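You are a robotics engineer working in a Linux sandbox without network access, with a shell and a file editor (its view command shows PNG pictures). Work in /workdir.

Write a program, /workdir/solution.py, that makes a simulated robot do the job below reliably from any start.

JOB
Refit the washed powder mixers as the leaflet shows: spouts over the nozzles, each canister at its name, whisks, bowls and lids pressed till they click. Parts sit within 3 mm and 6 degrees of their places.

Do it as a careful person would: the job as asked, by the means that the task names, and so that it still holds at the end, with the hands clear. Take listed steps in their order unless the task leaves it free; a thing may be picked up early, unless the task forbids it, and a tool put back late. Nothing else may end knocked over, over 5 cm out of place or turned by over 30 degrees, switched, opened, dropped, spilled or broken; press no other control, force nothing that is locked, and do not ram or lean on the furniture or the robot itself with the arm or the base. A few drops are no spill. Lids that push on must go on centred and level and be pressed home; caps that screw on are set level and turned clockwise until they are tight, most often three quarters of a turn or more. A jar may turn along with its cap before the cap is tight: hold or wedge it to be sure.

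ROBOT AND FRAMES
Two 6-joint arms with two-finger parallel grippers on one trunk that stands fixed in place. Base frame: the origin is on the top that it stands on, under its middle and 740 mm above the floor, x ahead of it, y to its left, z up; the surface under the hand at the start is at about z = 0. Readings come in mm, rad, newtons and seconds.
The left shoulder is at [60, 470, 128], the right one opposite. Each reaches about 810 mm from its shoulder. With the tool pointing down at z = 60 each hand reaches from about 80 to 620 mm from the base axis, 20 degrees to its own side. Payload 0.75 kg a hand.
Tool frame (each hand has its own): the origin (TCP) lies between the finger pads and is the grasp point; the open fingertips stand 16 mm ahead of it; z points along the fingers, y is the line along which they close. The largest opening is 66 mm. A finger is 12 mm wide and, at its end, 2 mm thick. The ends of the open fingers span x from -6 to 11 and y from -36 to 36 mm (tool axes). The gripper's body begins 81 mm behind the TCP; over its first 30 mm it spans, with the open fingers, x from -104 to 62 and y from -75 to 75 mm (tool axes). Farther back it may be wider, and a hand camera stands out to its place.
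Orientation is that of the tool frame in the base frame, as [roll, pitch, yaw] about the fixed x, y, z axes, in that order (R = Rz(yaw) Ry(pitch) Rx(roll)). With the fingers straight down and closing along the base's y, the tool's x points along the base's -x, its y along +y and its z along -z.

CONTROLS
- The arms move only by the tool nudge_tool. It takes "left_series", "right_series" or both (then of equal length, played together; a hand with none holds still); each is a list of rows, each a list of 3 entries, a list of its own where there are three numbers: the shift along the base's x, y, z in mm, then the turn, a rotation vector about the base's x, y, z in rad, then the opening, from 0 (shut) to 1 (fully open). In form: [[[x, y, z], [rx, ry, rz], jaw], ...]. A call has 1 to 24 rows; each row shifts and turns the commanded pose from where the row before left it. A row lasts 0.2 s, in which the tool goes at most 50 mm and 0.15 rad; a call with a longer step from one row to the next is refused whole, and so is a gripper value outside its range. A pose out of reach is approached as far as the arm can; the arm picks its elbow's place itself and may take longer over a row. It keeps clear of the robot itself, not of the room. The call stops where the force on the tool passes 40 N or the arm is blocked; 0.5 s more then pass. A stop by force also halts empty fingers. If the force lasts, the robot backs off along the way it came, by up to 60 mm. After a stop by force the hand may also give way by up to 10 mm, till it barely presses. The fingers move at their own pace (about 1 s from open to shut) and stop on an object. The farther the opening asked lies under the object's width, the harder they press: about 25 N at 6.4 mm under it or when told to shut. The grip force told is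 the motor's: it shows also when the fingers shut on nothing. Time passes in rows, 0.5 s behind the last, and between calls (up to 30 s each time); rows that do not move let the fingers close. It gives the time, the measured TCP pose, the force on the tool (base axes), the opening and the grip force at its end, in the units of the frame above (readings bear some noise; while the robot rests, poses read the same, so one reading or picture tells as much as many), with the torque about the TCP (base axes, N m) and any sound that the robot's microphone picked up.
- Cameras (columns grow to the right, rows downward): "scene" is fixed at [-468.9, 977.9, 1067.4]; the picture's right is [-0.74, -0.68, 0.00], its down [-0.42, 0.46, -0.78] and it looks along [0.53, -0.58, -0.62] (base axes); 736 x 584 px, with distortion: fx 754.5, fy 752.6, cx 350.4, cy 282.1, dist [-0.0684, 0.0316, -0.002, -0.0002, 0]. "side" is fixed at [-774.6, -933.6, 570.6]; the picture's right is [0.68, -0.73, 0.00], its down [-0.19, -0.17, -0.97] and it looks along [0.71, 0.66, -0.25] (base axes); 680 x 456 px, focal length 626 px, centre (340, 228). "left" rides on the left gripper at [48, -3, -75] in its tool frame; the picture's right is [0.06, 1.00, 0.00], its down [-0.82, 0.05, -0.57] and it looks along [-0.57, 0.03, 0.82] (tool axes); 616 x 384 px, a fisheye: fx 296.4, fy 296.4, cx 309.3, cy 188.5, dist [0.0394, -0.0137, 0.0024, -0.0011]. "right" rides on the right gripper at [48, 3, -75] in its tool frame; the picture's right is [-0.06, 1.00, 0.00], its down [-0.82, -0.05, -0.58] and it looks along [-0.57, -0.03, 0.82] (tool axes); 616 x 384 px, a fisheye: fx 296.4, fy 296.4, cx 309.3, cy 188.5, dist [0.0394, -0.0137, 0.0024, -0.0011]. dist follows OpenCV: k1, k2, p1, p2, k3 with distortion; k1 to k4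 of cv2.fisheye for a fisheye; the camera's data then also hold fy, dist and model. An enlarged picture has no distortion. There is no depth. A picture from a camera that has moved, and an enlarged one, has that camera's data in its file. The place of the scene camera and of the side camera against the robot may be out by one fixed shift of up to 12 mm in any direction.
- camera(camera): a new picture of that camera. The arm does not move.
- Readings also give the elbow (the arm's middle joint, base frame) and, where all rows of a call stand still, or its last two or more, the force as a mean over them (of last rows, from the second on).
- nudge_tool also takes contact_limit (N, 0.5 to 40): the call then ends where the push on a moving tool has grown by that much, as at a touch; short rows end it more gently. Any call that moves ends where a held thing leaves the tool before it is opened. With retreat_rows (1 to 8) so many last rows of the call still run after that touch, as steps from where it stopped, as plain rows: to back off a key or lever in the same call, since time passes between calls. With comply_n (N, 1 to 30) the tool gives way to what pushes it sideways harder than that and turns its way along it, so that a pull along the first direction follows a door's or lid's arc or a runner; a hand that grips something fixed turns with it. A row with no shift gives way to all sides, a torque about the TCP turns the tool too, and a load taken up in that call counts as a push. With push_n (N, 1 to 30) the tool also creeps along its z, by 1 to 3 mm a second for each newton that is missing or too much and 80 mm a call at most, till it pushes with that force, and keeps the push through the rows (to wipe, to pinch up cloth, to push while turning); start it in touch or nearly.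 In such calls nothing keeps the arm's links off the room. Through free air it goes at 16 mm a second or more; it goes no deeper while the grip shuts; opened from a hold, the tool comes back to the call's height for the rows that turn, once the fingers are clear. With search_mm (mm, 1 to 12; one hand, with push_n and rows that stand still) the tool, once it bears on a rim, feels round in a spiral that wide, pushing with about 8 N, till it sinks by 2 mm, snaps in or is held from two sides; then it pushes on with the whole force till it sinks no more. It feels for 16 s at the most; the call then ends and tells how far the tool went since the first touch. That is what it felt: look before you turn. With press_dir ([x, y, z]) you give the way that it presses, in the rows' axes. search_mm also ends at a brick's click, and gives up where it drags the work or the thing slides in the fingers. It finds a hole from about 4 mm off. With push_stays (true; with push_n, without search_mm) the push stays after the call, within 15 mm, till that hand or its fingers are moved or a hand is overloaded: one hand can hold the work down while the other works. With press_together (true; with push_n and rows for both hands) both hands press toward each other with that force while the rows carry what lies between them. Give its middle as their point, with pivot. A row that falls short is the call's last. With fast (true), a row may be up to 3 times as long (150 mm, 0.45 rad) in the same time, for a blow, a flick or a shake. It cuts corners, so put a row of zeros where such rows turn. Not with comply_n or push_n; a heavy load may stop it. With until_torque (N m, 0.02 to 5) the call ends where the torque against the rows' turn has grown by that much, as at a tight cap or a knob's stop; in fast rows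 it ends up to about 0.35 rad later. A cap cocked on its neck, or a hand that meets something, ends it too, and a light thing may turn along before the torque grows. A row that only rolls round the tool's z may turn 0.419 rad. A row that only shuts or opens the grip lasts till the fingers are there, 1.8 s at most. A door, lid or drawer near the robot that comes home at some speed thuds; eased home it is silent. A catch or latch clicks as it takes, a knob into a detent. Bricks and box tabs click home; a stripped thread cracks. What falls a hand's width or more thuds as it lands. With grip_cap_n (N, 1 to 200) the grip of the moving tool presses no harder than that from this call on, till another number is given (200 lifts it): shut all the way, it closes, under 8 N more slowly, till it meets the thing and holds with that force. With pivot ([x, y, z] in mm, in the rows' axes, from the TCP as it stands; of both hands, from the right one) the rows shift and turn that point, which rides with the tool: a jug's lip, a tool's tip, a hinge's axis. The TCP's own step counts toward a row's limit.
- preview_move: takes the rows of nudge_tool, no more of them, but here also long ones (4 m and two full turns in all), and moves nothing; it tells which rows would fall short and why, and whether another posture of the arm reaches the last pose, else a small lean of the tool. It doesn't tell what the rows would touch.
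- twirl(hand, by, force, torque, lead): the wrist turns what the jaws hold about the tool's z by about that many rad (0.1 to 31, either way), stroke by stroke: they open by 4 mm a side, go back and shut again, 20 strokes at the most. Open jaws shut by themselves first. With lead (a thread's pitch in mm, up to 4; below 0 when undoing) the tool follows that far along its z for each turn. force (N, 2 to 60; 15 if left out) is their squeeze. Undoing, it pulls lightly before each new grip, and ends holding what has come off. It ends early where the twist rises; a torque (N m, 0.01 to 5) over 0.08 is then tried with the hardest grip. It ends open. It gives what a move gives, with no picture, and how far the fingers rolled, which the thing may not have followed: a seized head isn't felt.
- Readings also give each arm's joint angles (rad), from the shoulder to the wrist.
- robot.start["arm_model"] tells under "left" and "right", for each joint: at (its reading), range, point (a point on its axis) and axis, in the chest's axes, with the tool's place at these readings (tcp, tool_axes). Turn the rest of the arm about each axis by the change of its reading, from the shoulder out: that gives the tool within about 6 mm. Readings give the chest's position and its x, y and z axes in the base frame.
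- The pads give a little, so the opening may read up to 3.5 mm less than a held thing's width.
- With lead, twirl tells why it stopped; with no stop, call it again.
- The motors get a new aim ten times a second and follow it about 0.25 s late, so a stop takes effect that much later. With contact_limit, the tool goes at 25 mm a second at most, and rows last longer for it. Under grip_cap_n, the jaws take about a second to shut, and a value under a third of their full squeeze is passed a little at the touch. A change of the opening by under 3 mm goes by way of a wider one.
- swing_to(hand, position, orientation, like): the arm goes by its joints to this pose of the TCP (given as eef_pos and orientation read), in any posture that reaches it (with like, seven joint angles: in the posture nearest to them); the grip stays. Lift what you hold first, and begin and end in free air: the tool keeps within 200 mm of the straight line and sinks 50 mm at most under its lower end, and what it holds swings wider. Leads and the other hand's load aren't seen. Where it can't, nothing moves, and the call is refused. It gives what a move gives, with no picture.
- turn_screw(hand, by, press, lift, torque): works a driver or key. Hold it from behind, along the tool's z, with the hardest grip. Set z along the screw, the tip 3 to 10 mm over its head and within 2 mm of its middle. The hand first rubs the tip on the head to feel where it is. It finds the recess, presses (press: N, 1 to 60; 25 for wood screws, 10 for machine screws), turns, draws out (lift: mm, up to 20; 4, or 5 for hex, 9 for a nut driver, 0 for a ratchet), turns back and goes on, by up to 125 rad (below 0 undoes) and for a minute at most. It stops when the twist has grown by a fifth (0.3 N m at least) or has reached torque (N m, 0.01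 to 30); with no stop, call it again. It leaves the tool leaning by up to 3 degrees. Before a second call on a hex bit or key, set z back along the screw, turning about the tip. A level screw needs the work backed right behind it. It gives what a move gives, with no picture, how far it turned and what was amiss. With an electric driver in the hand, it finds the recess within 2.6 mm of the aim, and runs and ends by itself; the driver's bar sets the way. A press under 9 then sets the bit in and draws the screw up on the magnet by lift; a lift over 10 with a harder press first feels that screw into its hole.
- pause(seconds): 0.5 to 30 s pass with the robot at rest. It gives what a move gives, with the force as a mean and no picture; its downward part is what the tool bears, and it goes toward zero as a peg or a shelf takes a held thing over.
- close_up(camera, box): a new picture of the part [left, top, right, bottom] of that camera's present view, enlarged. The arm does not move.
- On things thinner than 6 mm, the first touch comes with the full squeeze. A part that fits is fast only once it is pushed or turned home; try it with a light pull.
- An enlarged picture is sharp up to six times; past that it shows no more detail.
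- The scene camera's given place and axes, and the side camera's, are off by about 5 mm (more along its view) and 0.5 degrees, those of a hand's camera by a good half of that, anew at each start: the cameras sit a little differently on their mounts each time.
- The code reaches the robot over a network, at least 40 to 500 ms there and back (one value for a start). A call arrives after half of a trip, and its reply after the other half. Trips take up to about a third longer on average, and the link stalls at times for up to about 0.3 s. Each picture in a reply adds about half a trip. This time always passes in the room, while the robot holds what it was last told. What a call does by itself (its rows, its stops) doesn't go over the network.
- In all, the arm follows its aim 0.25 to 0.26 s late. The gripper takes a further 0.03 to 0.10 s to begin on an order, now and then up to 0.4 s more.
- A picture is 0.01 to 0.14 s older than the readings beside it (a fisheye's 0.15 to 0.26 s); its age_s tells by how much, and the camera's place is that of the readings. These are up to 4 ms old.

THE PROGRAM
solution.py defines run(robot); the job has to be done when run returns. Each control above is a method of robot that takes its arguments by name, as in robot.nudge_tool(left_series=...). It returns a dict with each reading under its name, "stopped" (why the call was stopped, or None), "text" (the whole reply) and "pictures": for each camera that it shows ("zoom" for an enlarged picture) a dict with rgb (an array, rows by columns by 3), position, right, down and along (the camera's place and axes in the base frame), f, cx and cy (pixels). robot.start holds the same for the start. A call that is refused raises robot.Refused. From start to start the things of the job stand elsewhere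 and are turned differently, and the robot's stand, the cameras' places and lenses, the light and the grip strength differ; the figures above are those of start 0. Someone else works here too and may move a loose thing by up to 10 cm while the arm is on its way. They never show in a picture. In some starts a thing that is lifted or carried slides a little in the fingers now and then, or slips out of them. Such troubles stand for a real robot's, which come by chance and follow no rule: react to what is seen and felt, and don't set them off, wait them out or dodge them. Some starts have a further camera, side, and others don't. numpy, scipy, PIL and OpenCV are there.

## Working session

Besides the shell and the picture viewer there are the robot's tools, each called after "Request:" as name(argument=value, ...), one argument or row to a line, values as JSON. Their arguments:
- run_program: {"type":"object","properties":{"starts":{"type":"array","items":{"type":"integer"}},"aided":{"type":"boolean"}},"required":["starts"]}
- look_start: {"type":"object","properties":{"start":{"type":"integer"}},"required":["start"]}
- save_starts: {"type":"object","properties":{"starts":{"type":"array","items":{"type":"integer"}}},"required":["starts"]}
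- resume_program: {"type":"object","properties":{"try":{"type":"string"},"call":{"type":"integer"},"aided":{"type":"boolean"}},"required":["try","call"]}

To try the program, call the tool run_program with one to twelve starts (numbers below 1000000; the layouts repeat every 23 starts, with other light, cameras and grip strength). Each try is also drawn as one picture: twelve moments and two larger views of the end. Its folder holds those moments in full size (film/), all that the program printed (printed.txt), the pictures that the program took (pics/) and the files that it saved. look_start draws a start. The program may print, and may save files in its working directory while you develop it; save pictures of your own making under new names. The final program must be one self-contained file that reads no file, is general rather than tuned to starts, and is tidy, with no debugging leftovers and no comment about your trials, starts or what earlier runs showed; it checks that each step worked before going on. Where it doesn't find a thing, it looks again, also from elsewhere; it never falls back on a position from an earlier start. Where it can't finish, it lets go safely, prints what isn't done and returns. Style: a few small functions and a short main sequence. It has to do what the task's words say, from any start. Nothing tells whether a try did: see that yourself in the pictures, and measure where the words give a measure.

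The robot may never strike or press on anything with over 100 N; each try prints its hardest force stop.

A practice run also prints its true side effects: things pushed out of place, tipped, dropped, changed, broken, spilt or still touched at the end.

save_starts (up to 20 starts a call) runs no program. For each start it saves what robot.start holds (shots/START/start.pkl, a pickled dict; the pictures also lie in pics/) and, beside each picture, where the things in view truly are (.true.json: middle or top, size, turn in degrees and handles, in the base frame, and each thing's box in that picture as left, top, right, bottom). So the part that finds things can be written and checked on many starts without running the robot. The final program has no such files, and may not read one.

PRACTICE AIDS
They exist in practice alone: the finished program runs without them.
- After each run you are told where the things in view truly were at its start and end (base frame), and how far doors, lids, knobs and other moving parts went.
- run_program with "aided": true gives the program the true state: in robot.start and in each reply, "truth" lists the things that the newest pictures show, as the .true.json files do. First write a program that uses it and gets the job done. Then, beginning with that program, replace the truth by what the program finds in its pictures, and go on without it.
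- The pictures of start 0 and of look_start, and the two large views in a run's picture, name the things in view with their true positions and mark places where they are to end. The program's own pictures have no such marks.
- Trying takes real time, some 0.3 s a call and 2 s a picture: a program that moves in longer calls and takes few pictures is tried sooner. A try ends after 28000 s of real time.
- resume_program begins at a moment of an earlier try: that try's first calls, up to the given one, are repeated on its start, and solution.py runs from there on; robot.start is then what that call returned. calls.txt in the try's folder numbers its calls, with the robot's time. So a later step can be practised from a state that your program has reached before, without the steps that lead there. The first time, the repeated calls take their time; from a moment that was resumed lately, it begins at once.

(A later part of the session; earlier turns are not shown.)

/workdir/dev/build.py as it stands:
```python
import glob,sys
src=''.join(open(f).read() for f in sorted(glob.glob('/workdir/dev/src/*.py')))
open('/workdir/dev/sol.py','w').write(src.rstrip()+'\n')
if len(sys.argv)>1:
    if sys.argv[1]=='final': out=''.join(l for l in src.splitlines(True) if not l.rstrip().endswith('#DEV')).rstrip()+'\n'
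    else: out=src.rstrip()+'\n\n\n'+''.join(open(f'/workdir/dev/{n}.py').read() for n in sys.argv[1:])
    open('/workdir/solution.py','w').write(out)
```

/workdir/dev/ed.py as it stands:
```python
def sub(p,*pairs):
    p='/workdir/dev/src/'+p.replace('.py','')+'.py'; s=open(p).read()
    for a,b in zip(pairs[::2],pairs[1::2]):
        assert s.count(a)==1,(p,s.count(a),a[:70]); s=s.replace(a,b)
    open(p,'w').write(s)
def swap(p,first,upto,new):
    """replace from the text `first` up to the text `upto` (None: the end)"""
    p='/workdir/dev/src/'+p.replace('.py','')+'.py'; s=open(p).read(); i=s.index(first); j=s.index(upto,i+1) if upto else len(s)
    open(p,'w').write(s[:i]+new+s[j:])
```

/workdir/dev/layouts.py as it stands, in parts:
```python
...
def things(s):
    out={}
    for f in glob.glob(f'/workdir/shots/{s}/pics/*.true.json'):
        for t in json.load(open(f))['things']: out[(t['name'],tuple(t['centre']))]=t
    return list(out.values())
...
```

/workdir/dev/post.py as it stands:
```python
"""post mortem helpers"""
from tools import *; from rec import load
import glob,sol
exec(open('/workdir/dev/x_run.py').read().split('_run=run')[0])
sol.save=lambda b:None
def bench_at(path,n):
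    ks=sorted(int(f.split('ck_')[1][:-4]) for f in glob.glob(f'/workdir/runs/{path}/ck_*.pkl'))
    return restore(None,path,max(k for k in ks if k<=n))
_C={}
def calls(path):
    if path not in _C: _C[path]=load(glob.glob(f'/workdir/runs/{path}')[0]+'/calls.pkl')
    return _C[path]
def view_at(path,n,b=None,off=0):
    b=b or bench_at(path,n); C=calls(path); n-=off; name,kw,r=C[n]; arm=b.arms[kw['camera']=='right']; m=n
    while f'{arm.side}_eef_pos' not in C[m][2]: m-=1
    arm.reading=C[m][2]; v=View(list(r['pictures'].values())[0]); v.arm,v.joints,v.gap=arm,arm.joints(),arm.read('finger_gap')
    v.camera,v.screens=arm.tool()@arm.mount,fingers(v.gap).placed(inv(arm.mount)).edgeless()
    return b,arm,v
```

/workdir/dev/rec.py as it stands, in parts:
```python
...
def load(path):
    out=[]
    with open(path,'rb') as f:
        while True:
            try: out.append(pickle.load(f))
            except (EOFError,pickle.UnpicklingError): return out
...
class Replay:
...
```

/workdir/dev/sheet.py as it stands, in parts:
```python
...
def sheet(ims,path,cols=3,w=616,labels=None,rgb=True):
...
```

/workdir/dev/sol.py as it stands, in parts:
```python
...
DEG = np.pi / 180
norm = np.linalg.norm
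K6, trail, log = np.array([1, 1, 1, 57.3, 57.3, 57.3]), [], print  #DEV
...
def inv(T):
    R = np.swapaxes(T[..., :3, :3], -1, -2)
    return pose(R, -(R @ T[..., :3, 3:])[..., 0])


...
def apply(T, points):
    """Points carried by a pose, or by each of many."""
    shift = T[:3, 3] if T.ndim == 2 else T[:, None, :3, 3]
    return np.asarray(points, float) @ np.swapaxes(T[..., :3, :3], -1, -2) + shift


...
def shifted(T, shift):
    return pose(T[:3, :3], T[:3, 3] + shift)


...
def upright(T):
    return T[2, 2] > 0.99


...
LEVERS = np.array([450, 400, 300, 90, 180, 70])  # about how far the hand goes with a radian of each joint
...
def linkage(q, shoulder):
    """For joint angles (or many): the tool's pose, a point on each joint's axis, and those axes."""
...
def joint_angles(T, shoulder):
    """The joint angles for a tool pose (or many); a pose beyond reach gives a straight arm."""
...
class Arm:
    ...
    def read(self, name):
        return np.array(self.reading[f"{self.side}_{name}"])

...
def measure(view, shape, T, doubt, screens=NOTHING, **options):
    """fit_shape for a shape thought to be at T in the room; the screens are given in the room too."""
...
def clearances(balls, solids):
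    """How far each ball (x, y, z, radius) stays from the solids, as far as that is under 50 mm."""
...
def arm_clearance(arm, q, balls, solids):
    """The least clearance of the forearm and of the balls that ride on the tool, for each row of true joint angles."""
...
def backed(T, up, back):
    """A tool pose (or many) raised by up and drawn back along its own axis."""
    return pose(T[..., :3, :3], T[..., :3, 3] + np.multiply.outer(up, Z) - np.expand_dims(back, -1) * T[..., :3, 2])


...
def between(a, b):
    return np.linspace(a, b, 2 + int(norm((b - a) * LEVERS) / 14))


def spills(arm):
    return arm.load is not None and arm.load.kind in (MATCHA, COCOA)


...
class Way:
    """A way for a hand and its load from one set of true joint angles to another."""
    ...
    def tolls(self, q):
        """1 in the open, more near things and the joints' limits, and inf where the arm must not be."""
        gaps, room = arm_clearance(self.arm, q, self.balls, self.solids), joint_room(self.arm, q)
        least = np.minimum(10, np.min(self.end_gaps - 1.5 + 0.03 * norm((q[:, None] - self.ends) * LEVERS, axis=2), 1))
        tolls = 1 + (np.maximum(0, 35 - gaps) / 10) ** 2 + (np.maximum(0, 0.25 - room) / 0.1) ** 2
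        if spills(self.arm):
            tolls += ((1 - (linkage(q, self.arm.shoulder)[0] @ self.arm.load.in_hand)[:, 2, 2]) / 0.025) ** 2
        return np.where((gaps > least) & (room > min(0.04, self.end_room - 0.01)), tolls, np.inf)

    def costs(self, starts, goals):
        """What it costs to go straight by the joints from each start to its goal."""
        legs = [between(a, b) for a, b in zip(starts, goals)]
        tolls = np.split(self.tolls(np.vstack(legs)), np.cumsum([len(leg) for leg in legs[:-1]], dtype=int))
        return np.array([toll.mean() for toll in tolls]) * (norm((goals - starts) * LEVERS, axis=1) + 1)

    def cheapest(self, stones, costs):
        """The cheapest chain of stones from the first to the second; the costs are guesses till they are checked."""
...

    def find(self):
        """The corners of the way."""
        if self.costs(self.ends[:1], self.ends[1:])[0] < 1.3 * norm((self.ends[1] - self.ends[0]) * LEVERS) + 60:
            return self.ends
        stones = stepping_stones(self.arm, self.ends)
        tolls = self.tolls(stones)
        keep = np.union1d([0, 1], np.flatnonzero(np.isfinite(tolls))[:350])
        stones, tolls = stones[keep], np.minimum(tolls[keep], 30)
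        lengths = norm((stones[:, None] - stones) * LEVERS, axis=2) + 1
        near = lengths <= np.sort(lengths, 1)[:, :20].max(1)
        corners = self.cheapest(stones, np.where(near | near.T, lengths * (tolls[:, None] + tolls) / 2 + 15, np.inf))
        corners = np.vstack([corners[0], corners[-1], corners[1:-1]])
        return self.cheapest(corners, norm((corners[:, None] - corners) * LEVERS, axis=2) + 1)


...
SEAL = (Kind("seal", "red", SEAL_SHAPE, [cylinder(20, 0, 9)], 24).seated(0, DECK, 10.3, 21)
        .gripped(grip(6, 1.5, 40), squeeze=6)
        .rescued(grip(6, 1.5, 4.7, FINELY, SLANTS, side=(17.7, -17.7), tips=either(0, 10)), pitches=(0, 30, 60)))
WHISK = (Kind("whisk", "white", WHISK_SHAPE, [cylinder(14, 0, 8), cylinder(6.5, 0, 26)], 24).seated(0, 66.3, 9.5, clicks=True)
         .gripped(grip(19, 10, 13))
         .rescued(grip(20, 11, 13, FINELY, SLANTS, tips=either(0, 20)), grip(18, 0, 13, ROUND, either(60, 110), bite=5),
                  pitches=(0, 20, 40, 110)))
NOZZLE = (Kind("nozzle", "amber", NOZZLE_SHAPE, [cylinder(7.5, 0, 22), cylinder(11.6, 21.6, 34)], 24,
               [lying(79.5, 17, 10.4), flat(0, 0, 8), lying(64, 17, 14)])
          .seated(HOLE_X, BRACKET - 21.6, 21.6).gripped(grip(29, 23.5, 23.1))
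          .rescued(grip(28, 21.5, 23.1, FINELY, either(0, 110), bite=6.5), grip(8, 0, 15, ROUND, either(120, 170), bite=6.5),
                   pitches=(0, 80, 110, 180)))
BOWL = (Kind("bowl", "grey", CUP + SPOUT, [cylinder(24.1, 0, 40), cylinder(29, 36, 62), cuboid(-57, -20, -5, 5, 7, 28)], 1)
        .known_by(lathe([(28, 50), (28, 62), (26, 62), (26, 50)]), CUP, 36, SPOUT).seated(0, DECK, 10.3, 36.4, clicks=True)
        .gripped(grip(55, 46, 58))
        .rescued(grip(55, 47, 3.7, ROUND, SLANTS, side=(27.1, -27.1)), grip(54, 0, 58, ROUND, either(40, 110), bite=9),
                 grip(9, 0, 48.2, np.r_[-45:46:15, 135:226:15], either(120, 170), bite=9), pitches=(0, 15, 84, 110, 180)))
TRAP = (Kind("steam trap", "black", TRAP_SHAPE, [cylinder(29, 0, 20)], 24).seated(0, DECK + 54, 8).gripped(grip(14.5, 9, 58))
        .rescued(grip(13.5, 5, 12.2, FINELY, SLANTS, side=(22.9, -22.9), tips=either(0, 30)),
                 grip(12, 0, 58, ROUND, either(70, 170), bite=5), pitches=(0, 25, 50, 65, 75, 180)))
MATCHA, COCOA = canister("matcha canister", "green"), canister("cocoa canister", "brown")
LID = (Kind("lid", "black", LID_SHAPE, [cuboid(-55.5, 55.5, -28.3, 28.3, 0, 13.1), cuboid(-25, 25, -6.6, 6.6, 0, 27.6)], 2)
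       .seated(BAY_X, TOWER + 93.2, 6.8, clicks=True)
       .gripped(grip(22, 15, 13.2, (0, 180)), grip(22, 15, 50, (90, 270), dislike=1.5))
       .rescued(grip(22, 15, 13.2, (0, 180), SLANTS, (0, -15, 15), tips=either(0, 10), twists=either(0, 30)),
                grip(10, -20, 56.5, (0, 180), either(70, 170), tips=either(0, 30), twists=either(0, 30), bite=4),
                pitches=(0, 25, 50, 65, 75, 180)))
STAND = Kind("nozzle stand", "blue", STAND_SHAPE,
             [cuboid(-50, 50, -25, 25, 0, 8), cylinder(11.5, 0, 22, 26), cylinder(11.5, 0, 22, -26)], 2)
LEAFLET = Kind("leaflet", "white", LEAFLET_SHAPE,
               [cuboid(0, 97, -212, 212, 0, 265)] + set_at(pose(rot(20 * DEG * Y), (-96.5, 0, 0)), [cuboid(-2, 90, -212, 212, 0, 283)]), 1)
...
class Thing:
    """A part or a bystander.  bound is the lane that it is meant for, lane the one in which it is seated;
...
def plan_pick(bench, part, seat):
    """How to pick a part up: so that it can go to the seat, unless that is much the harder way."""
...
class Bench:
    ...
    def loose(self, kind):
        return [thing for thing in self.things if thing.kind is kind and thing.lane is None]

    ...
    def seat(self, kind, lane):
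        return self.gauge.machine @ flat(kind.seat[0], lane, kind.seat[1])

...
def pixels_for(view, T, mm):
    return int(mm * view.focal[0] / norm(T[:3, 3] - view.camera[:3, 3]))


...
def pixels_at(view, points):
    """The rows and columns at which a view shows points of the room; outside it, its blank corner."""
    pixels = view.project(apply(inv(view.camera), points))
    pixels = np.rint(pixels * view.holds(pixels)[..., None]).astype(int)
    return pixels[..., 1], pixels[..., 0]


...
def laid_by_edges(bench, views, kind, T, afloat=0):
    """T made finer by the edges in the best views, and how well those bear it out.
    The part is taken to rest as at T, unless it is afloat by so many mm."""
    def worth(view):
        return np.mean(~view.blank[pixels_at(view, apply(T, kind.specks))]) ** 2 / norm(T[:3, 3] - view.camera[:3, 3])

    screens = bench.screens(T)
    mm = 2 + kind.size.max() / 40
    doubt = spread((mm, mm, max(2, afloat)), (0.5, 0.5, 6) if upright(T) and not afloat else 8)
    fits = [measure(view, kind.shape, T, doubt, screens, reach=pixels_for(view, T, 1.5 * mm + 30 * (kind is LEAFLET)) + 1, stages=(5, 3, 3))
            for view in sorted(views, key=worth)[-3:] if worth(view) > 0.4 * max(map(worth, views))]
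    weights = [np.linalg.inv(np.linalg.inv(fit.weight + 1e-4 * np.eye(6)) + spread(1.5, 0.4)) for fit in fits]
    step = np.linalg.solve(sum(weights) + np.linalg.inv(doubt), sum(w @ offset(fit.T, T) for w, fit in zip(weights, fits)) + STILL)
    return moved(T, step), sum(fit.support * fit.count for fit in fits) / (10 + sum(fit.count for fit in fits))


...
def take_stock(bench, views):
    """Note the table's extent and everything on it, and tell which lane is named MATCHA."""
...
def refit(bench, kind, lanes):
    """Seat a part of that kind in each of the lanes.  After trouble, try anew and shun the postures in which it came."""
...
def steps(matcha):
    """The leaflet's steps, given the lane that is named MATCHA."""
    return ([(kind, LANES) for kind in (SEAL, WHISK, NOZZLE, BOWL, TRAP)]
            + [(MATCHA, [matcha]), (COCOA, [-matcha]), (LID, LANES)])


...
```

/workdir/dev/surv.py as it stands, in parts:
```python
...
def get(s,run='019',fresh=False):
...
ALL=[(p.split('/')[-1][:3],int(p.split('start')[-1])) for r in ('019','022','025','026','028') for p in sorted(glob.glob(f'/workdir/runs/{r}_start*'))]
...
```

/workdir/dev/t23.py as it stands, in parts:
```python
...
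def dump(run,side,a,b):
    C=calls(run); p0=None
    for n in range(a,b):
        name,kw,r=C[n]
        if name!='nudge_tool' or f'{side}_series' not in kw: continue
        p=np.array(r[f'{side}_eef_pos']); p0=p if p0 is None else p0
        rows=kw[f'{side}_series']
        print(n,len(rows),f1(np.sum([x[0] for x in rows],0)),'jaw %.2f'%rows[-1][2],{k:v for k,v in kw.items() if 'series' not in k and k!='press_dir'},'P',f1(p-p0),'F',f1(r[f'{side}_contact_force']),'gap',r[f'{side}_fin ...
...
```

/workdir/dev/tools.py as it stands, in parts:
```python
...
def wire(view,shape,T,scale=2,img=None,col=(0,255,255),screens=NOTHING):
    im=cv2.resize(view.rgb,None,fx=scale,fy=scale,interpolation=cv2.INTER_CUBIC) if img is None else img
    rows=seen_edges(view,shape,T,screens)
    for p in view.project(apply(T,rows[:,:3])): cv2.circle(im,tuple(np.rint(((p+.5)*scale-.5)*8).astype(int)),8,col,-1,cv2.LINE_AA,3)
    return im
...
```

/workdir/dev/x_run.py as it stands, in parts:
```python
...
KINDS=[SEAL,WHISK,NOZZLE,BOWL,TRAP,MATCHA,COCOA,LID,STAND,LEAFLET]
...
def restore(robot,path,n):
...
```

```bash
cd /workdir; export OMP_NUM_THREADS=1 OPENBLAS_NUM_THREADS=1; cp dev/sol.py /tmp/sol_a.py; (python3 -u dev/t7.py all0 3 > /tmp/a0.txt 2>&1 &) ; (python3 -u dev/t7.py all1 3 > /tmp/a1.txt 2>&1 &); cat dev/mock.py; cat dev/t9.py; for f in runs/02[2-8]_start*/log.txt; do grep -H -B3 "left the tool\|not in the fingers\|did not come up" $f | grep -E "STOP|Trying" | grep -v "Trying.*left the tool" | sed 's/runs.//; s/.log.txt//; s/stopped in//' | cut -c1-95; done
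```

```text
"""a bench from the truth, for offline planning"""
from surv import *; from truth import from_truth; from layouts import things,AM
LEAF={1:(692,284),2:(627,411),3:(647,275),4:(628,391),7:(638,362),8:(664,342),13:(634,318),16:(690,387),22:(631,370)}
_b=get(1)[0]
def mock(s):
    b=pickle.loads(pickle.dumps(_b)); m=np.mean(AM[s],0); b.gauge.machine=flat(m[0],m[1]); b.things=[]
    for a in b.arms: a.errors[:]=0; a.shunned=[]
    for t in things(s):
        k,T=from_truth(t)
        if k is STAND: T=T@flat(0,0,0,np.pi/2)
        if k is NOZZLE and t['tilt']>30:
            bb,V=get(s); take_stock(bb,V); T=min((x.T for x in bb.things if x.kind is NOZZLE),key=lambda U:norm(U[:2,3]-T[:2,3]))
        b.things.append(Thing(k,T))
    if not any(t.kind is LEAFLET for t in b.things): b.things.append(Thing(LEAFLET,flat(*LEAF.get(s,(660,380)))))
    b.wall=cuboid(b.things[-1].T[0,3]+100 if b.things[-1].kind is LEAFLET else 750,1500,-1000,1000,0,1000)
    return b
from mock import *
import time,sol
sol.log=lambda *a: out.append(a[0].split()[-1])
for s in map(int,sys.argv[1].split(',')):
    out=[]; b=mock(s); out=[]; t0=time.time()
    for k in (SEAL,WHISK,NOZZLE,BOWL,TRAP,MATCHA,COCOA,LID):
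        P=sorted([t for t in b.things if t.kind is k],key=lambda t:-t.T[1,3]); L={MATCHA:[55],COCOA:[-55]}.get(k,LANES); out.append('|'+k.name[:2])
        for p,y in zip(P,L):
          for i in range(3):
            try: pk=plan_pick(b,p,b.seat(k,y)); ok=pk.direct
            except Trouble as e: out.append('FAIL'); break
            sk=offset(pk.open,pk.held)
            out.append('%s%.0f'%(pk.arm.side[0],pk.cost)+('' if np.any(np.all(np.isclose(k.grasps.open,pk.open),(1,2))) else '(R%.0f s%d)'%(norm(sk[3:])/DEG,pk.steep)))
            if ok: break
            p.in_hand=inv(pk.held); p.width=pk.width; pk.arm.load=p; p.T=stopover(b,pk.arm,b.seat(k,y)); p.in_hand=None; pk.arm.load=None; out.append('>(%.0f,%.0f)'%tuple(p.T[:2,3]))
          p.T=b.seat(k,y)
    print(s,'%.0fs'%(time.time()-t0),' '.join(out))
022_start25:Trying again: the whisk did not come up
022_start27:    STOP 45  row 20 (left hand): the held thing left the tool; the commanded pose i
022_start27:    STOP 365  row 12 (left hand): the held thing left the tool; the commanded pose 
022_start27:Trying again: the cocoa canister did not come up
022_start28:    STOP 93  row 10 (right hand): the held thing left the tool; the commanded pose 
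022_start28:Trying again: the seal did not come up
022_start28:Trying again: the seal is not in the fingers
022_start31:    STOP 354  row 10 (left hand): the held thing left the tool; the commanded pose 
022_start31:Trying again: the matcha canister is not in the fingers
022_start39:Trying again: the nozzle did not come up
022_start39-    STOP 230  row 1 (right hand): the force on the tool passed its limit at 46 N (t
022_start39:Trying again: the nozzle did not come up
022_start39:    STOP 250  row 9 (right hand): the held thing left the tool; the commanded pose 
022_start45-Trying again: no clear way for the hand
022_start45:    STOP 383  row 1 (left hand): the held thing left the tool; the commanded pose i
022_start45:Trying again: the lid is not in the fingers
022_start45:    STOP 518  row 1 (right hand): the held thing left the tool; the commanded pose 
022_start49:    STOP 414  row 23 (left hand): the held thing left the tool; the commanded pose 
024_start37:    STOP 397  row 11 (left hand): the held thing left the tool; the commanded pose 
025_start52:    STOP 279  row 8 (left hand): the held thing left the tool; the commanded pose i
025_start59:    STOP 247  row 18 (left hand): the held thing left the tool; the commanded pose 
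025_start60:    STOP 73  row 7 (left hand): the held thing left the tool; the commanded pose is
025_start65:    STOP 68  row 9 (left hand): the held thing left the tool; the commanded pose is
025_start67:    STOP 254  row 13 (left hand): the held thing left the tool; the commanded pose 
025_start67:Trying again: the bowl did not come up
028_start110:Trying again: the seal did not come up
028_start111:    STOP 100  row 8 (left hand): the held thing left the tool; the commanded pose 
028_start111:    STOP 400  row 15 (right hand): the held thing left the tool; the commanded pos
```

```bash
cd /workdir; export OMP_NUM_THREADS=1 OPENBLAS_NUM_THREADS=1; cat > dev/t41.py <<'E'
"""heights of loaded travels"""
import sys,glob,pickle,numpy as np,re
out={}
for p in sorted(glob.glob(f'runs/{sys.argv[1]}_start*')):
    takes=[(int(m[2]),m[1]) for m in re.finditer(r'TAKE (\w+).* call (\d+)',open(p+'/log.txt').read())]
    last={}; n=-1
    with open(p+'/calls.pkl','rb') as f:
        while True:
            try: name,kw,r=pickle.load(f)
            except Exception: break
            n+=1
            for s in ('left','right'):
                if s+'_series' in kw and s in last and kw[s+'_series'][0][2]==0 and last[s][1]>3:
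                    d=np.cumsum([row[0] for row in kw[s+'_series']],0)
                    if np.linalg.norm(d[-1])>60:
                        k=[k for c,k in takes if c<n][-1]; z=last[s][0][2]+d[:,2]
                        out.setdefault(k,[]).append((z.max()-max(z[-1],last[s][0][2]),z.max(),len(d)))
                if s+'_eef_pos' in r: last[s]=(r[s+'_eef_pos'],r[s+'_finger_gap'])
for k,v in out.items(): v=np.array(v); print(k,len(v),'excess',np.percentile(v[:,0],[25,50,75,100]).round(),'top',np.percentile(v[:,1],[25,50,75,100]).round(),'rows',np.median(v[:,2]))
E
python3 dev/t41.py 028; sleep 420; cat /tmp/a0.txt /tmp/a1.txt | sort -V | awk '{printf "%s | ", $0; if (NR%4==0) print ""}'
```

```text
seal 24 excess [ 25.  29.  44. 102.] top [136. 142. 162. 215.] rows 19.5
whisk 30 excess [  7.  27.  51. 168.] top [146. 159. 224. 306.] rows 21.0
nozzle 25 excess [ 24.  30.  56. 121.] top [122. 132. 156. 217.] rows 24.0
bowl 30 excess [ 11.  39.  76. 123.] top [200. 237. 252. 296.] rows 21.0
steam 25 excess [ 43.  59.  64. 177.] top [189. 212. 223. 245.] rows 20.0
matcha 26 excess [ 5. 22. 34. 68.] top [156. 211. 290. 311.] rows 23.0
cocoa 25 excess [  0.  28.  57. 136.] top [180. 321. 369. 404.] rows 24.0
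lid 34 excess [  1.  23.  39. 107.] top [261. 321. 328. 402.] rows 23.5
L0 92 le75y391 ma39 co24 | L1 1 le72y284 ma40 co20 | L1 24 le72y276 ma37 co19 | L1 47 le70y276 ma38 co19 | 
L1 93 le75y276 ma43 co21 | L2 2 le60y422 ma43 co19 | L2 25 le53y418 ma39 co16 | L2 94 le60y419 ma41 co15 | 
L3 3 le49y292 ma37 co15 | L3 49 le57y335 ma33 co14 | L3 72 le59y292 ma35 co13 | L4 4 le59y396 ma34 co19 | 
L4 27 le64y397 ma35 co19 | L4 96 le65y399 ma39 co16 | L5 28 le63y335 ma34 co14 | L6 29 le59y417 ma34 co12 | 
L6 52 le65y415 ma35 co19 | L6 98 le68y415 ma34 co17 | L7 7 le57y413 ma38 co18 | L8 8 le76y342 ma31 co13 | 
L8 31 le74y341 ma31 co20 | L8 54 le76y341 ma32 co15 | L8 100 le72y341 ma34 co21 | L9 55 le72y331 ma37 co18 | 
L9 101 le77y332 ma44 co16 | L10 10 le74y292 ma41 co22 | L10 102 le76y294 ma42 co22 | L11 11 le53y331 ma37 co22 | 
L11 103 le63y329 ma37 co20 | L12 58 le59y407 ma37 co25 | L12 104 le56y406 ma31 co20 | L13 13 le80y318 ma40 co17 | 
L13 59 le76y319 ma38 co20 | L14 37 le73y367 ma41 co20 | L14 60 le72y371 ma35 co16 | L14 106 le70y371 ma37 co20 | 
L16 16 le64y394 ma43 co23 | L16 39 le62y392 ma33 co21 | L16 62 le66y393 ma37 co21 | L16 108 le64y393 ma39 co18 | 
L19 19 le61y344 ma36 co17 | L19 42 le69y345 ma37 co20 | L19 65 le72y345 ma39 co20 | L21 44 le58y392 ma21 co20 | 
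L21 67 le58y396 ma16 co19 | L22 22 le60y424 ma40 co22 | L22 45 le59y426 ma37 co22 | L22 68 le57y424 ma35 co21 | 
```

```bash
cd /workdir; export OMP_NUM_THREADS=1 OPENBLAS_NUM_THREADS=1; sleep 120; cat /tmp/a0.txt /tmp/a1.txt | wc -l; cat /tmp/a0.txt /tmp/a1.txt | grep -E '!!|L(3|7|15|17|18|20) ' | sort -V | tr '\n' '|'; echo; rm -f pics/a.png; cat > dev/t42.py <<'E'
from surv import *
import sol; ims=[]; lab=[]
for a in sys.argv[1:]:
    run,s=a.split(':'); b,V=get(int(s),run); sol.STOCK=(LEAFLET,); sol.log=lambda *a:None
    blanks=[v.blank.copy() for v in V]; take_stock(b,V); T=b.things[0].T; b.things=[]
    for v,m in zip(V,blanks): v.blank=m
    r=[laid_by_edges(b,V,LEAFLET,U) for U in T@LEAFLET.jogs]; print(a,*['%.0f:%.2f'%(U[1,3],s) for U,s in r])
    worth=lambda view:np.mean(~view.blank[pixels_at(view, apply(T, LEAFLET.specks))]) ** 2 / norm(T[:3, 3] - view.camera[:3, 3])
    for i in np.argsort([-worth(v) for v in V])[:3]:
        v=V[i]; ims.append(wire(v,LEAFLET.shape,inv(v.camera)@T,1,v.rgb.copy(),(255,0,255))); lab.append(f'{s} v{i} {worth(v)*1000:.2f}')
sheet(ims,'pics/a.png',cols=3,w=480,labels=lab)
E
python3 dev/t42.py 022:49 019:7
```

```text
60
L3 3 le49y292 ma37 co15|L3 49 le57y335 ma33 co14|L3 72 le59y292 ma35 co13|L3 95 le52y292 ma35 co13|L7 7 le57y413 ma38 co18|L7 99 le54y415 ma33 co18|L15 107 le53y266 ma36 co22|L17 109 le64y263 ma18 co15|L18 110 le71y274 ma33 co20|L20 112 le61y389 ma26 co19|
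022:49 257:0.50 275:0.53 276:0.54 289:0.65 290:0.66 292:0.67 291:0.65 319:0.66 374:0.70 380:0.64 381:0.63 416:0.58 450:0.53
019:7 296:0.55 313:0.55 330:0.55 363:0.65 404:0.74 411:0.86 414:0.81 415:0.81 421:0.76 457:0.70 499:0.63 502:0.62 509:0.52
```

View /workdir/pics/a.png

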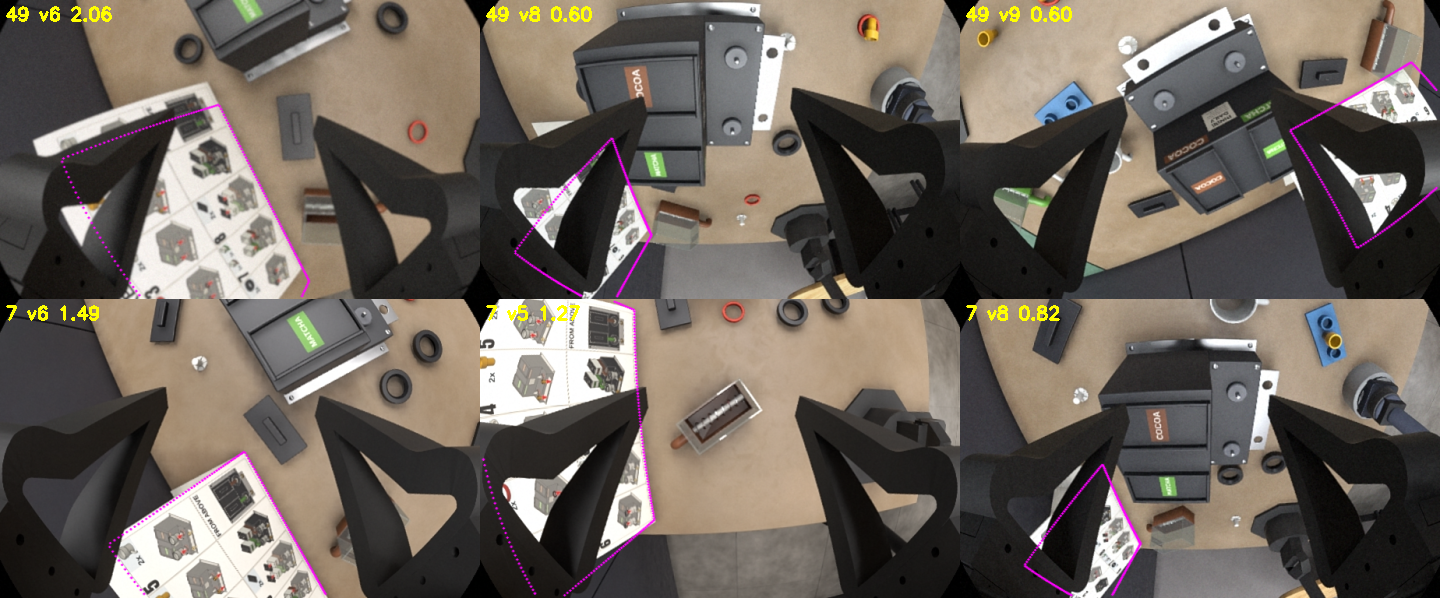

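```bash
cd /workdir; export OMP_NUM_THREADS=1 OPENBLAS_NUM_THREADS=1; cat > /tmp/e4.py <<'E'
from ed import *
sub('l_find','''    fits = [measure(view, kind.shape, T, doubt, screens, reach=pixels_for(view, T, 1.5 * mm + 30 * (kind is LEAFLET)) + 1, stages=(5, 3, 3))
            for view in sorted(views, key=worth)[-3:] if worth(view) > 0.4 * max(map(worth, views))]
''','''    count, least = (6, 0.1) if kind is LEAFLET else (3, 0.4)
    fits = [measure(view, kind.shape, T, doubt, screens, reach=pixels_for(view, T, 1.5 * mm) + 1, stages=(5, 3, 3))
            for view in sorted(views, key=worth)[-count:] if worth(view) > least * max(map(worth, views))]
''')
E
PYTHONPATH=$PYTHONPATH:dev python3 /tmp/e4.py; python3 dev/build.py; python3 -u dev/t7.py all0 1 > /tmp/a0.txt 2>&1 & python3 -u dev/t7.py all1 1 > /tmp/a1.txt 2>&1; wait;  cat /tmp/a0.txt /tmp/a1.txt | sort -V | awk '{if ($1!=p) printf "| %s ",$1; p=$1; printf "%s ",$3}'
```

```text
| L0 le63y385 le65y386 | L1 le70y279 le68y275 le68y275 le71y275 | L2 le56y418 le53y412 le55y423 | L3 le58y289 le64y286 le62y287 le59y286 | L4 le58y396 le62y397 le62y396 | L5 le58y333 le69y331 | L6 le56y415 le58y413 le57y412 | L7 le53y411 le51y413 | L8 le67y336 le66y336 le70y337 le62y336 | L9 le68y328 le68y328 | L10 le65y288 le73y290 | L11 le54y331 le57y326 | L12 le51y393 le53y402 | L13 le76y317 le73y317 le75y315 | L14 le77y369 le71y369 le69y369 | L15 le67y244 | L16 le56y388 le53y387 le61y387 le55y388 | L17 le66y258 | L18 le70y270 | L19 le54y341 le62y341 le65y341 le66y341 | L20 le58y387 | L21 le55y392 le55y394 le49y390 | L22 le58y425 le53y423 le54y423 le56y421 
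```

```bash
cd /workdir; export OMP_NUM_THREADS=1 OPENBLAS_NUM_THREADS=1; cat dev/build.py; cat > dev/t43.py <<'E'
"""capture the ways of loaded travels by replaying from checkpoints"""
from post import *; import sol,copy
from rec import Replay,End
sol.log=lambda *a:None; W=[]; _f=Way.find
def fi(self):
    a=self.arm
    if a.load:
        c=copy.copy(a); c.robot=None; c.lens=None; c.reading={k:v for k,v in a.reading.items() if k!='pictures'}; c.load=(KINDS.index(a.load.kind),a.load.in_hand.copy(),a.load.width)
        W.append((c,self.ends,self.solids))
    return _f(self)
Way.find=fi
for run in sys.argv[2:]:
    r=Replay('runs/'+run); ck=min(int(f.split('ck_')[1][:-4]) for f in glob.glob(f'runs/{run}/ck_*.pkl')); b=restore(r,run,ck)
    try:
        for kind,lanes in steps(55.0): sol.refit(b,kind,lanes)
    except (End,Trouble) as e: print(run,e)
    print(run,r.n,len(W)); del r
pickle.dump(W,open(sys.argv[1],'wb'))
E
python3 dev/t43.py /tmp/w0.pkl 028_start106 028_start110 2>&1 | tail -4 & python3 dev/t43.py /tmp/w1.pkl 028_start107 028_start109 2>&1 | tail -4; wait
```

```text
import glob,sys
src=''.join(open(f).read() for f in sorted(glob.glob('/workdir/dev/src/*.py')))
open('/workdir/dev/sol.py','w').write(src.rstrip()+'\n')
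if len(sys.argv)>1:
    if sys.argv[1]=='final': out=''.join(l for l in src.splitlines(True) if not l.rstrip().endswith('#DEV')).rstrip()+'\n'
    else: out=src.rstrip()+'\n\n\n'+''.join(open(f'/workdir/dev/{n}.py').read() for n in sys.argv[1:])
    open('/workdir/solution.py','w').write(out)
028_start107 427 15
028_start109 418 30
028_start106 414 17
Trying again: the seal did not come up
028_start110 467 33
```

```bash
cd /workdir; export OMP_NUM_THREADS=1 OPENBLAS_NUM_THREADS=1; cat > dev/t44.py <<'E'
"""evaluate the way planner on captured loaded travels"""
from post import *; import sol,time
W=pickle.load(open('/tmp/w0.pkl','rb'))+pickle.load(open('/tmp/w1.pkl','rb')); out={}
for a,ends,solids in W:
    k,ih,w=a.load; a.load=Thing(KINDS[k],None); a.load.in_hand,a.load.width=ih,w
    t=time.process_time(); way=Way(a,ends,solids); c=way.find(); t=time.process_time()-t
    path=np.vstack([between(p,q)[1:] for p,q in zip(c,c[1:])]); T=linkage(path,a.shoulder)[0]@ih; z=T[:,2,3]
    out.setdefault(KINDS[k].name[:5],[]).append((z.max()-max(z[0],z[-1]),z.mean(),len(path),np.percentile(arm_clearance(a,path,way.balls,solids),25),np.arccos(T[:,2,2].min())/DEG,t))
for k,v in out.items(): v=np.array(v); print(k,len(v),'excess mean %.0f max %.0f  z %.0f len %.0f gap25 %.0f tilt %.0f t %.1f'%(v[:,0].mean(),v[:,0].max(),*v[:,1:].mean(0)))
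E
python3 dev/t44.py; cat > /tmp/e5.py <<'E'
from ed import *
sub('g_room','''        """1 in the open, more near things and the joints' limits, and inf where the arm must not be."""''',
'''        """1 in the open; more near things, near the joints' limits and with a load high up; inf where the arm must not be."""''',
'''        if spills(self.arm):
            tolls += ((1 - (linkage(q, self.arm.shoulder)[0] @ self.arm.load.in_hand)[:, 2, 2]) / 0.025) ** 2
''','''        if self.arm.load:
            T = linkage(q, self.arm.shoulder)[0] @ self.arm.load.in_hand
            tolls += (T[:, 2, 3] / 140) ** 2 + spills(self.arm) * ((1 - T[:, 2, 2]) / 0.025) ** 2
''','''        return self.cheapest(corners, norm((corners[:, None] - corners) * LEVERS, axis=2) + 1)
''','''        corners = self.cheapest(corners, norm((corners[:, None] - corners) * LEVERS, axis=2) + 1)
        return self.tautened(corners) if self.arm.load else corners
''','''    def find(self):
''','''    def tautened(self, corners):
        """The way with each corner drawn toward its neighbours, or downward, as far as that makes it cheaper."""
        corners = np.vstack([corners[:1]] + [np.linspace(a, b, 3)[1:] for a, b in zip(corners, corners[1:])])
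        for n in list(range(1, len(corners) - 1)) * 3:
            before, here, after = corners[n - 1:n + 2]
            lower = joint_angles(backed(linkage(here, self.arm.shoulder)[0], np.array([-12, -35]), np.zeros(2)), self.arm.shoulder)
            tries = np.vstack([np.linspace(here, (before + after) / 2, 3), lower])
            corners[n] = tries[np.argmin(self.costs(0 * tries + before, tries) + self.costs(tries, 0 * tries + after))]
        return corners

    def find(self):
''')
E
PYTHONPATH=$PYTHONPATH:dev python3 /tmp/e5.py; python3 dev/build.py; python3 dev/t44.py
```

```text
seal 8 excess mean 56 max 106  z 106 len 31 gap25 37 tilt 12 t 0.1
whisk 9 excess mean 68 max 179  z 110 len 32 gap25 35 tilt 14 t 0.2
nozzl 8 excess mean 43 max 69  z 78 len 27 gap25 36 tilt 5 t 0.1
bowl 9 excess mean 67 max 127  z 124 len 38 gap25 38 tilt 18 t 0.2
steam 8 excess mean 64 max 85  z 144 len 33 gap25 35 tilt 15 t 0.1
match 6 excess mean 39 max 47  z 115 len 46 gap25 40 tilt 4 t 0.2
cocoa 7 excess mean 57 max 124  z 116 len 45 gap25 35 tilt 4 t 0.2
lid 8 excess mean 49 max 120  z 216 len 36 gap25 36 tilt 32 t 0.1
seal 8 excess mean 13 max 20  z 81 len 31 gap25 31 tilt 7 t 0.3
whisk 9 excess mean 29 max 92  z 85 len 33 gap25 30 tilt 11 t 0.3
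nozzl 8 excess mean 18 max 30  z 56 len 28 gap25 31 tilt 4 t 0.3
bowl 9 excess mean 23 max 45  z 92 len 38 gap25 31 tilt 12 t 0.3
steam 8 excess mean 26 max 55  z 110 len 34 gap25 29 tilt 13 t 0.3
match 6 excess mean 22 max 39  z 95 len 49 gap25 31 tilt 4 t 0.4
cocoa 7 excess mean 36 max 107  z 100 len 45 gap25 30 tilt 5 t 0.3
lid 8 excess mean 13 max 18  z 164 len 36 gap25 28 tilt 26 t 0.3
```

```bash
cd /workdir; export OMP_NUM_THREADS=1 OPENBLAS_NUM_THREADS=1; cat > dev/mock.py <<'E'
"""a detected bench for each layout, for offline planning"""
from surv import *; import sol
KINDS=[SEAL,WHISK,NOZZLE,BOWL,TRAP,MATCHA,COCOA,LID,STAND,LEAFLET]
def mock(L):
    p=f'/workdir/dev/cache/bench_{L}.pk'
    if not os.path.exists(p):
        run,s=[a for a in ALL if a[1]%23==L][-1]; b,V=get(s,run); old=sol.log; sol.log=lambda *a:None; take_stock(b,V); sol.log=old
        for t in b.things: t.kind=KINDS.index(t.kind)
        pickle.dump(b,open(p,'wb'))
    b=pickle.load(open(p,'rb'))
    for t in b.things: t.kind=KINDS[t.kind]
    return b
E
cat > dev/t45.py <<'E'
"""moved parts: how often can no hand get at them"""
from mock import *
rng=np.random.default_rng(int(sys.argv[1])); bad=[]
for L in range(int(sys.argv[1]),23,2):
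    b=mock(L); out=[]; n=0
    for k,lanes in steps(55.0):
        for p,y in zip(sorted(b.loose(k),key=lambda t:-t.T[1,3]),lanes):
            T0=p.T
            for i in range(7):
                a,d=rng.uniform(0,6.3),rng.uniform(40,100)*(i>0); p.T=shifted(T0,[d*np.cos(a),d*np.sin(a),-T0[2,3]*(i>0)*upright(T0)])
                pts=apply(p.T,k.shape.edges[::5,:3]); gap=clearances(np.insert(pts,3,0,axis=1),b.solids(p)).min()
                if i and gap<6: continue
                c=plan_pick(b,p,None).cost; n+=1
                if c>12: out.append('%s%s(%.0f,%.0f)g%.0f:%.0f'%('*'*(i==0),k.name[:2],*p.T[:2,3],gap,c)); bad.append((L,KINDS.index(k),y,p.T,c))
            p.T,p.lane=b.seat(k,y),y
    print('L%d n%d/%d'%(L,len(b.things),n),*out,flush=True)
pickle.dump(bad,open(f'/tmp/bad{sys.argv[1]}.pkl','wb'))
E
python3 -u dev/t45.py 0 > /tmp/a0.txt 2>&1 & python3 -u dev/t45.py 1 > /tmp/a1.txt 2>&1; wait; cat /tmp/a0.txt /tmp/a1.txt | sort -V
```

```text
L0 n16/83
L1 n16/75
L2 n16/76
L3 n16/83 st(520,40)g9:inf
L4 n16/79
L5 n16/76
L6 n16/77
L7 n16/74
L8 n16/73 se(628,9)g11:19
L9 n16/81
L10 n16/65 se(202,1)g6:13
L11 n16/79
L12 n16/82 se(250,21)g7:20
L13 n16/74
L14 n16/71
L15 n16/66
L16 n16/81
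L17 n16/67
L18 n16/83
L19 n16/76
L20 n16/74
L21 n16/76
L22 n16/69
```

```bash
cd /workdir; grep -B34 "lid does not go home" runs/028_start114/log.txt | grep -v "  mach\|settle" | cut -c1-120; echo ----; grep -B8 -A6 "would meet" runs/028_start115/log.txt | cut -c1-140 | head -24; echo ---; grep -B7 -A4 "did not come up" runs/028_start110/log.txt | cut -c1-140; echo ---; grep -B3 -A7 "not where it was" runs/028_start105/log.txt | cut -c1-140
```

```text
  gap 50.9 22.5 [-0.1 1.0 -0.1 0.3 0.1 0.4]
  held 438 sup 0.93 157 [0.2 -0.6 0.7 0.2 -0.5 0.5] 2 gap 50.9
  turn cost 0.2
  held 441 sup 0.90 157 [-0.3 0.7 -1.2 1.0 0.2 -0.3] 2 gap 50.9
  held 444 sup 0.90 157 [0.0 0.0 -0.0 -0.1 0.0 0.0] 2 gap 50.9
   over [-0.2 0.2 8.9 -0.4 0.3 0.0] F [3.4 3.3 2.1] gap 50.9
   down [-2.5 -0.6 6.0 0.1 0.3 0.0] F [6.1 7.1 5.6] gap 50.9
   push [-3.9 -0.7 6.1 0.7 0.2 -0.0] F [4.9 5.0 7.5] gap 50.9
  held 452 sup 0.90 157 [0.0 -0.0 -0.0 -0.1 0.1 -0.0] 2 gap 50.9
   search [-3.9 0.3 3.5 2.4 0.4 0.6] F [-4.6 -8.4 11.6] gap 50.9
   push13 [-3.9 1.6 3.6 2.9 0.3 0.9] F [-1.7 -5.0 14.7] gap 50.9
   push20 [-3.7 2.2 3.9 3.8 -0.1 0.9] F [1.1 -4.0 21.9] gap 51.3
   push28 [-3.3 3.5 4.1 5.3 -0.6 0.7] F [3.4 -3.1 31.2] gap 51.3
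  held 460 sup 0.89 193 [-1.1 -1.9 -0.0 -4.9 2.0 -0.3] 2 gap 51.3
  held 465 sup 0.91 193 [0.1 -0.1 0.1 -0.1 -0.0 0.0] 2 gap 51.3
   over [-0.0 -1.2 8.4 -0.4 0.2 -0.2] F [-5.0 -4.5 -4.8] gap 51.3
   down [0.7 2.1 6.4 0.4 -0.3 -0.2] F [5.4 4.7 5.1] gap 51.3
   push [0.8 2.6 5.6 1.1 -0.7 -0.2] F [4.5 4.3 6.8] gap 51.3
  held 473 sup 0.85 193 [-0.1 -0.2 0.4 -0.2 -0.6 -0.3] 2 gap 51.3
   search [0.8 7.1 3.2 2.7 -1.2 -0.2] F [-0.4 0.7 11.8] gap 51.3
   push13 [1.4 6.8 3.3 3.1 -1.4 -0.6] F [1.6 2.4 15.2] gap 51.3
   push20 [1.4 7.4 3.3 4.4 -1.8 -1.0] F [1.2 -0.8 21.6] gap 51.3
   push28 [1.6 8.8 3.4 6.1 -2.1 -1.4] F [0.6 -2.6 29.6] gap 51.3
Trying again: the lid does not go home
----
  see nozzle 175 sup 0.02 157 [-0.4 0.3 -0.8 0.0 -0.0 -0.0]
Trying again: the nozzle is not where it was
  blots nozzle [40.0 -112.0 0.0] 0.19
  EXAMINED nozzle 190 sup 0.72 gap -0.4 height -0 [39.1 -110.9 -0.3] pitch 0 [(0, 0.71), (0, 0.71), (0, 0.71), (1, 0.71), (0, 0.72), (0, 0.7
TAKE nozzle left call 190 cost 0.5 lean 10 width 23.1 direct True
  see nozzle 194 sup 0.77 143 [0.3 -1.0 1.0 -0.2 -0.5 0.0]
  settle 11.3,-32.1/1.2 1.3,-1.3/0.4
  see nozzle 196 sup 0.80 141 [-0.2 -0.2 0.4 -0.0 -0.2 0.7]
    STOP 197 row 9 (row 9: the arm would meet the robot's body; short by 3.0 mm and 0.0 rad)
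Trying again: the hand was stopped: row 9 (row 9: the arm would meet the robot's body; short by 3.0 mm and 0.0 rad)
    STOP 198 row 1 (row 1: the arm would meet the robot's body; short by 7.0 mm and 0.017 rad)
TAKE nozzle left call 198 cost 0.6 lean 20 width 23.1 direct True
  see nozzle 200 sup 0.76 140 [-0.4 -0.3 -0.4 0.2 0.8 -0.1]
  settle 4.9,-24.2/1.2 14.0,-27.8/2.6 1.8,0.3/0.2
  see nozzle 202 sup 0.78 137 [-0.3 0.1 0.3 -0.0 0.4 -1.0]
  settle 8.4,-21.8/1.1 0.6,-0.4/0.4
  gap 21.4 24.5 [1.7 -0.6 0.9 0.2 -0.1 0.1]
---
  CHECK seal 58 sup 0.71 [-0.1 -0.2 0.6 -0.0 0.6 0.3]
TAKE seal left call 58 cost 0.7 lean 20 width 40.0 direct True
  see seal 60 sup 0.96 400 [-0.2 -2.2 1.6 -0.5 -0.2 -2.3]
  settle 14.9,-46.5/5.0 0.5,-1.4/0.5
  see seal 62 sup 0.97 400 [-0.3 -0.5 -0.2 0.2 -0.0 -1.1]
  settle 5.9,-24.2/1.5 1.6,0.1/0.5 2.4,1.2/0.7 2.4,1.2/0.7 2.4,1.1/0.9 2.3,1.1/0.9
  gap 57.2 3.6 [1.8 -2.1 1.1 0.2 0.9 0.3]
Trying again: the seal did not come up
  blots seal [256.0 168.0 0.0] 0.09 [292.0 400.0 0.0] 0.06
  EXAMINED seal 86 sup 0.90 gap 1.0 height 1 [253.1 171.3 1.1] pitch 0 [(0, 0.9), (0, 0.9), (0, 0.9), (0, 0.9), (0, 0.9), (0, 0.9)]
TAKE seal left call 86 cost 0.5 lean 20 width 40.0 direct True
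  see seal 88 sup 0.95 402 [-0.8 -0.6 1.0 0.1 -0.1 0.3]
---
   open [-0.4 -1.6 -2.3 0.4 0.3 -0.1] F [0.0 0.2 0.4] gap 65.9
TAKE matcha canister left call 329 cost 0.2 lean 10 width 55.8 direct True
  see matcha canister 332 sup 0.14 976 [13.4 4.9 -1.2 -0.2 -0.8 1.1]
Trying again: the matcha canister is not where it was
  blots matcha canister [144.0 48.0 0.0] 0.17
  spout votes [72.2 -49.7]
  EXAMINED matcha canister 348 sup 0.69 gap -0.8 height -1 [147.6 52.9 -0.5] pitch 0 [(0, 0.69), (0, 0.65), (46, 0.31), (78, 0.35), (89, 0.4
TAKE matcha canister left call 348 cost 0.3 lean 10 width 55.8 direct True
  see matcha canister 350 sup 0.74 1009 [-0.1 -0.1 0.1 0.0 0.1 -0.0]
  settle 4.2,-41.8/1.2 1.3,-0.7/0.7
  see matcha canister 352 sup 0.72 953 [-0.1 0.0 0.2 -0.1 0.0 0.0]
```

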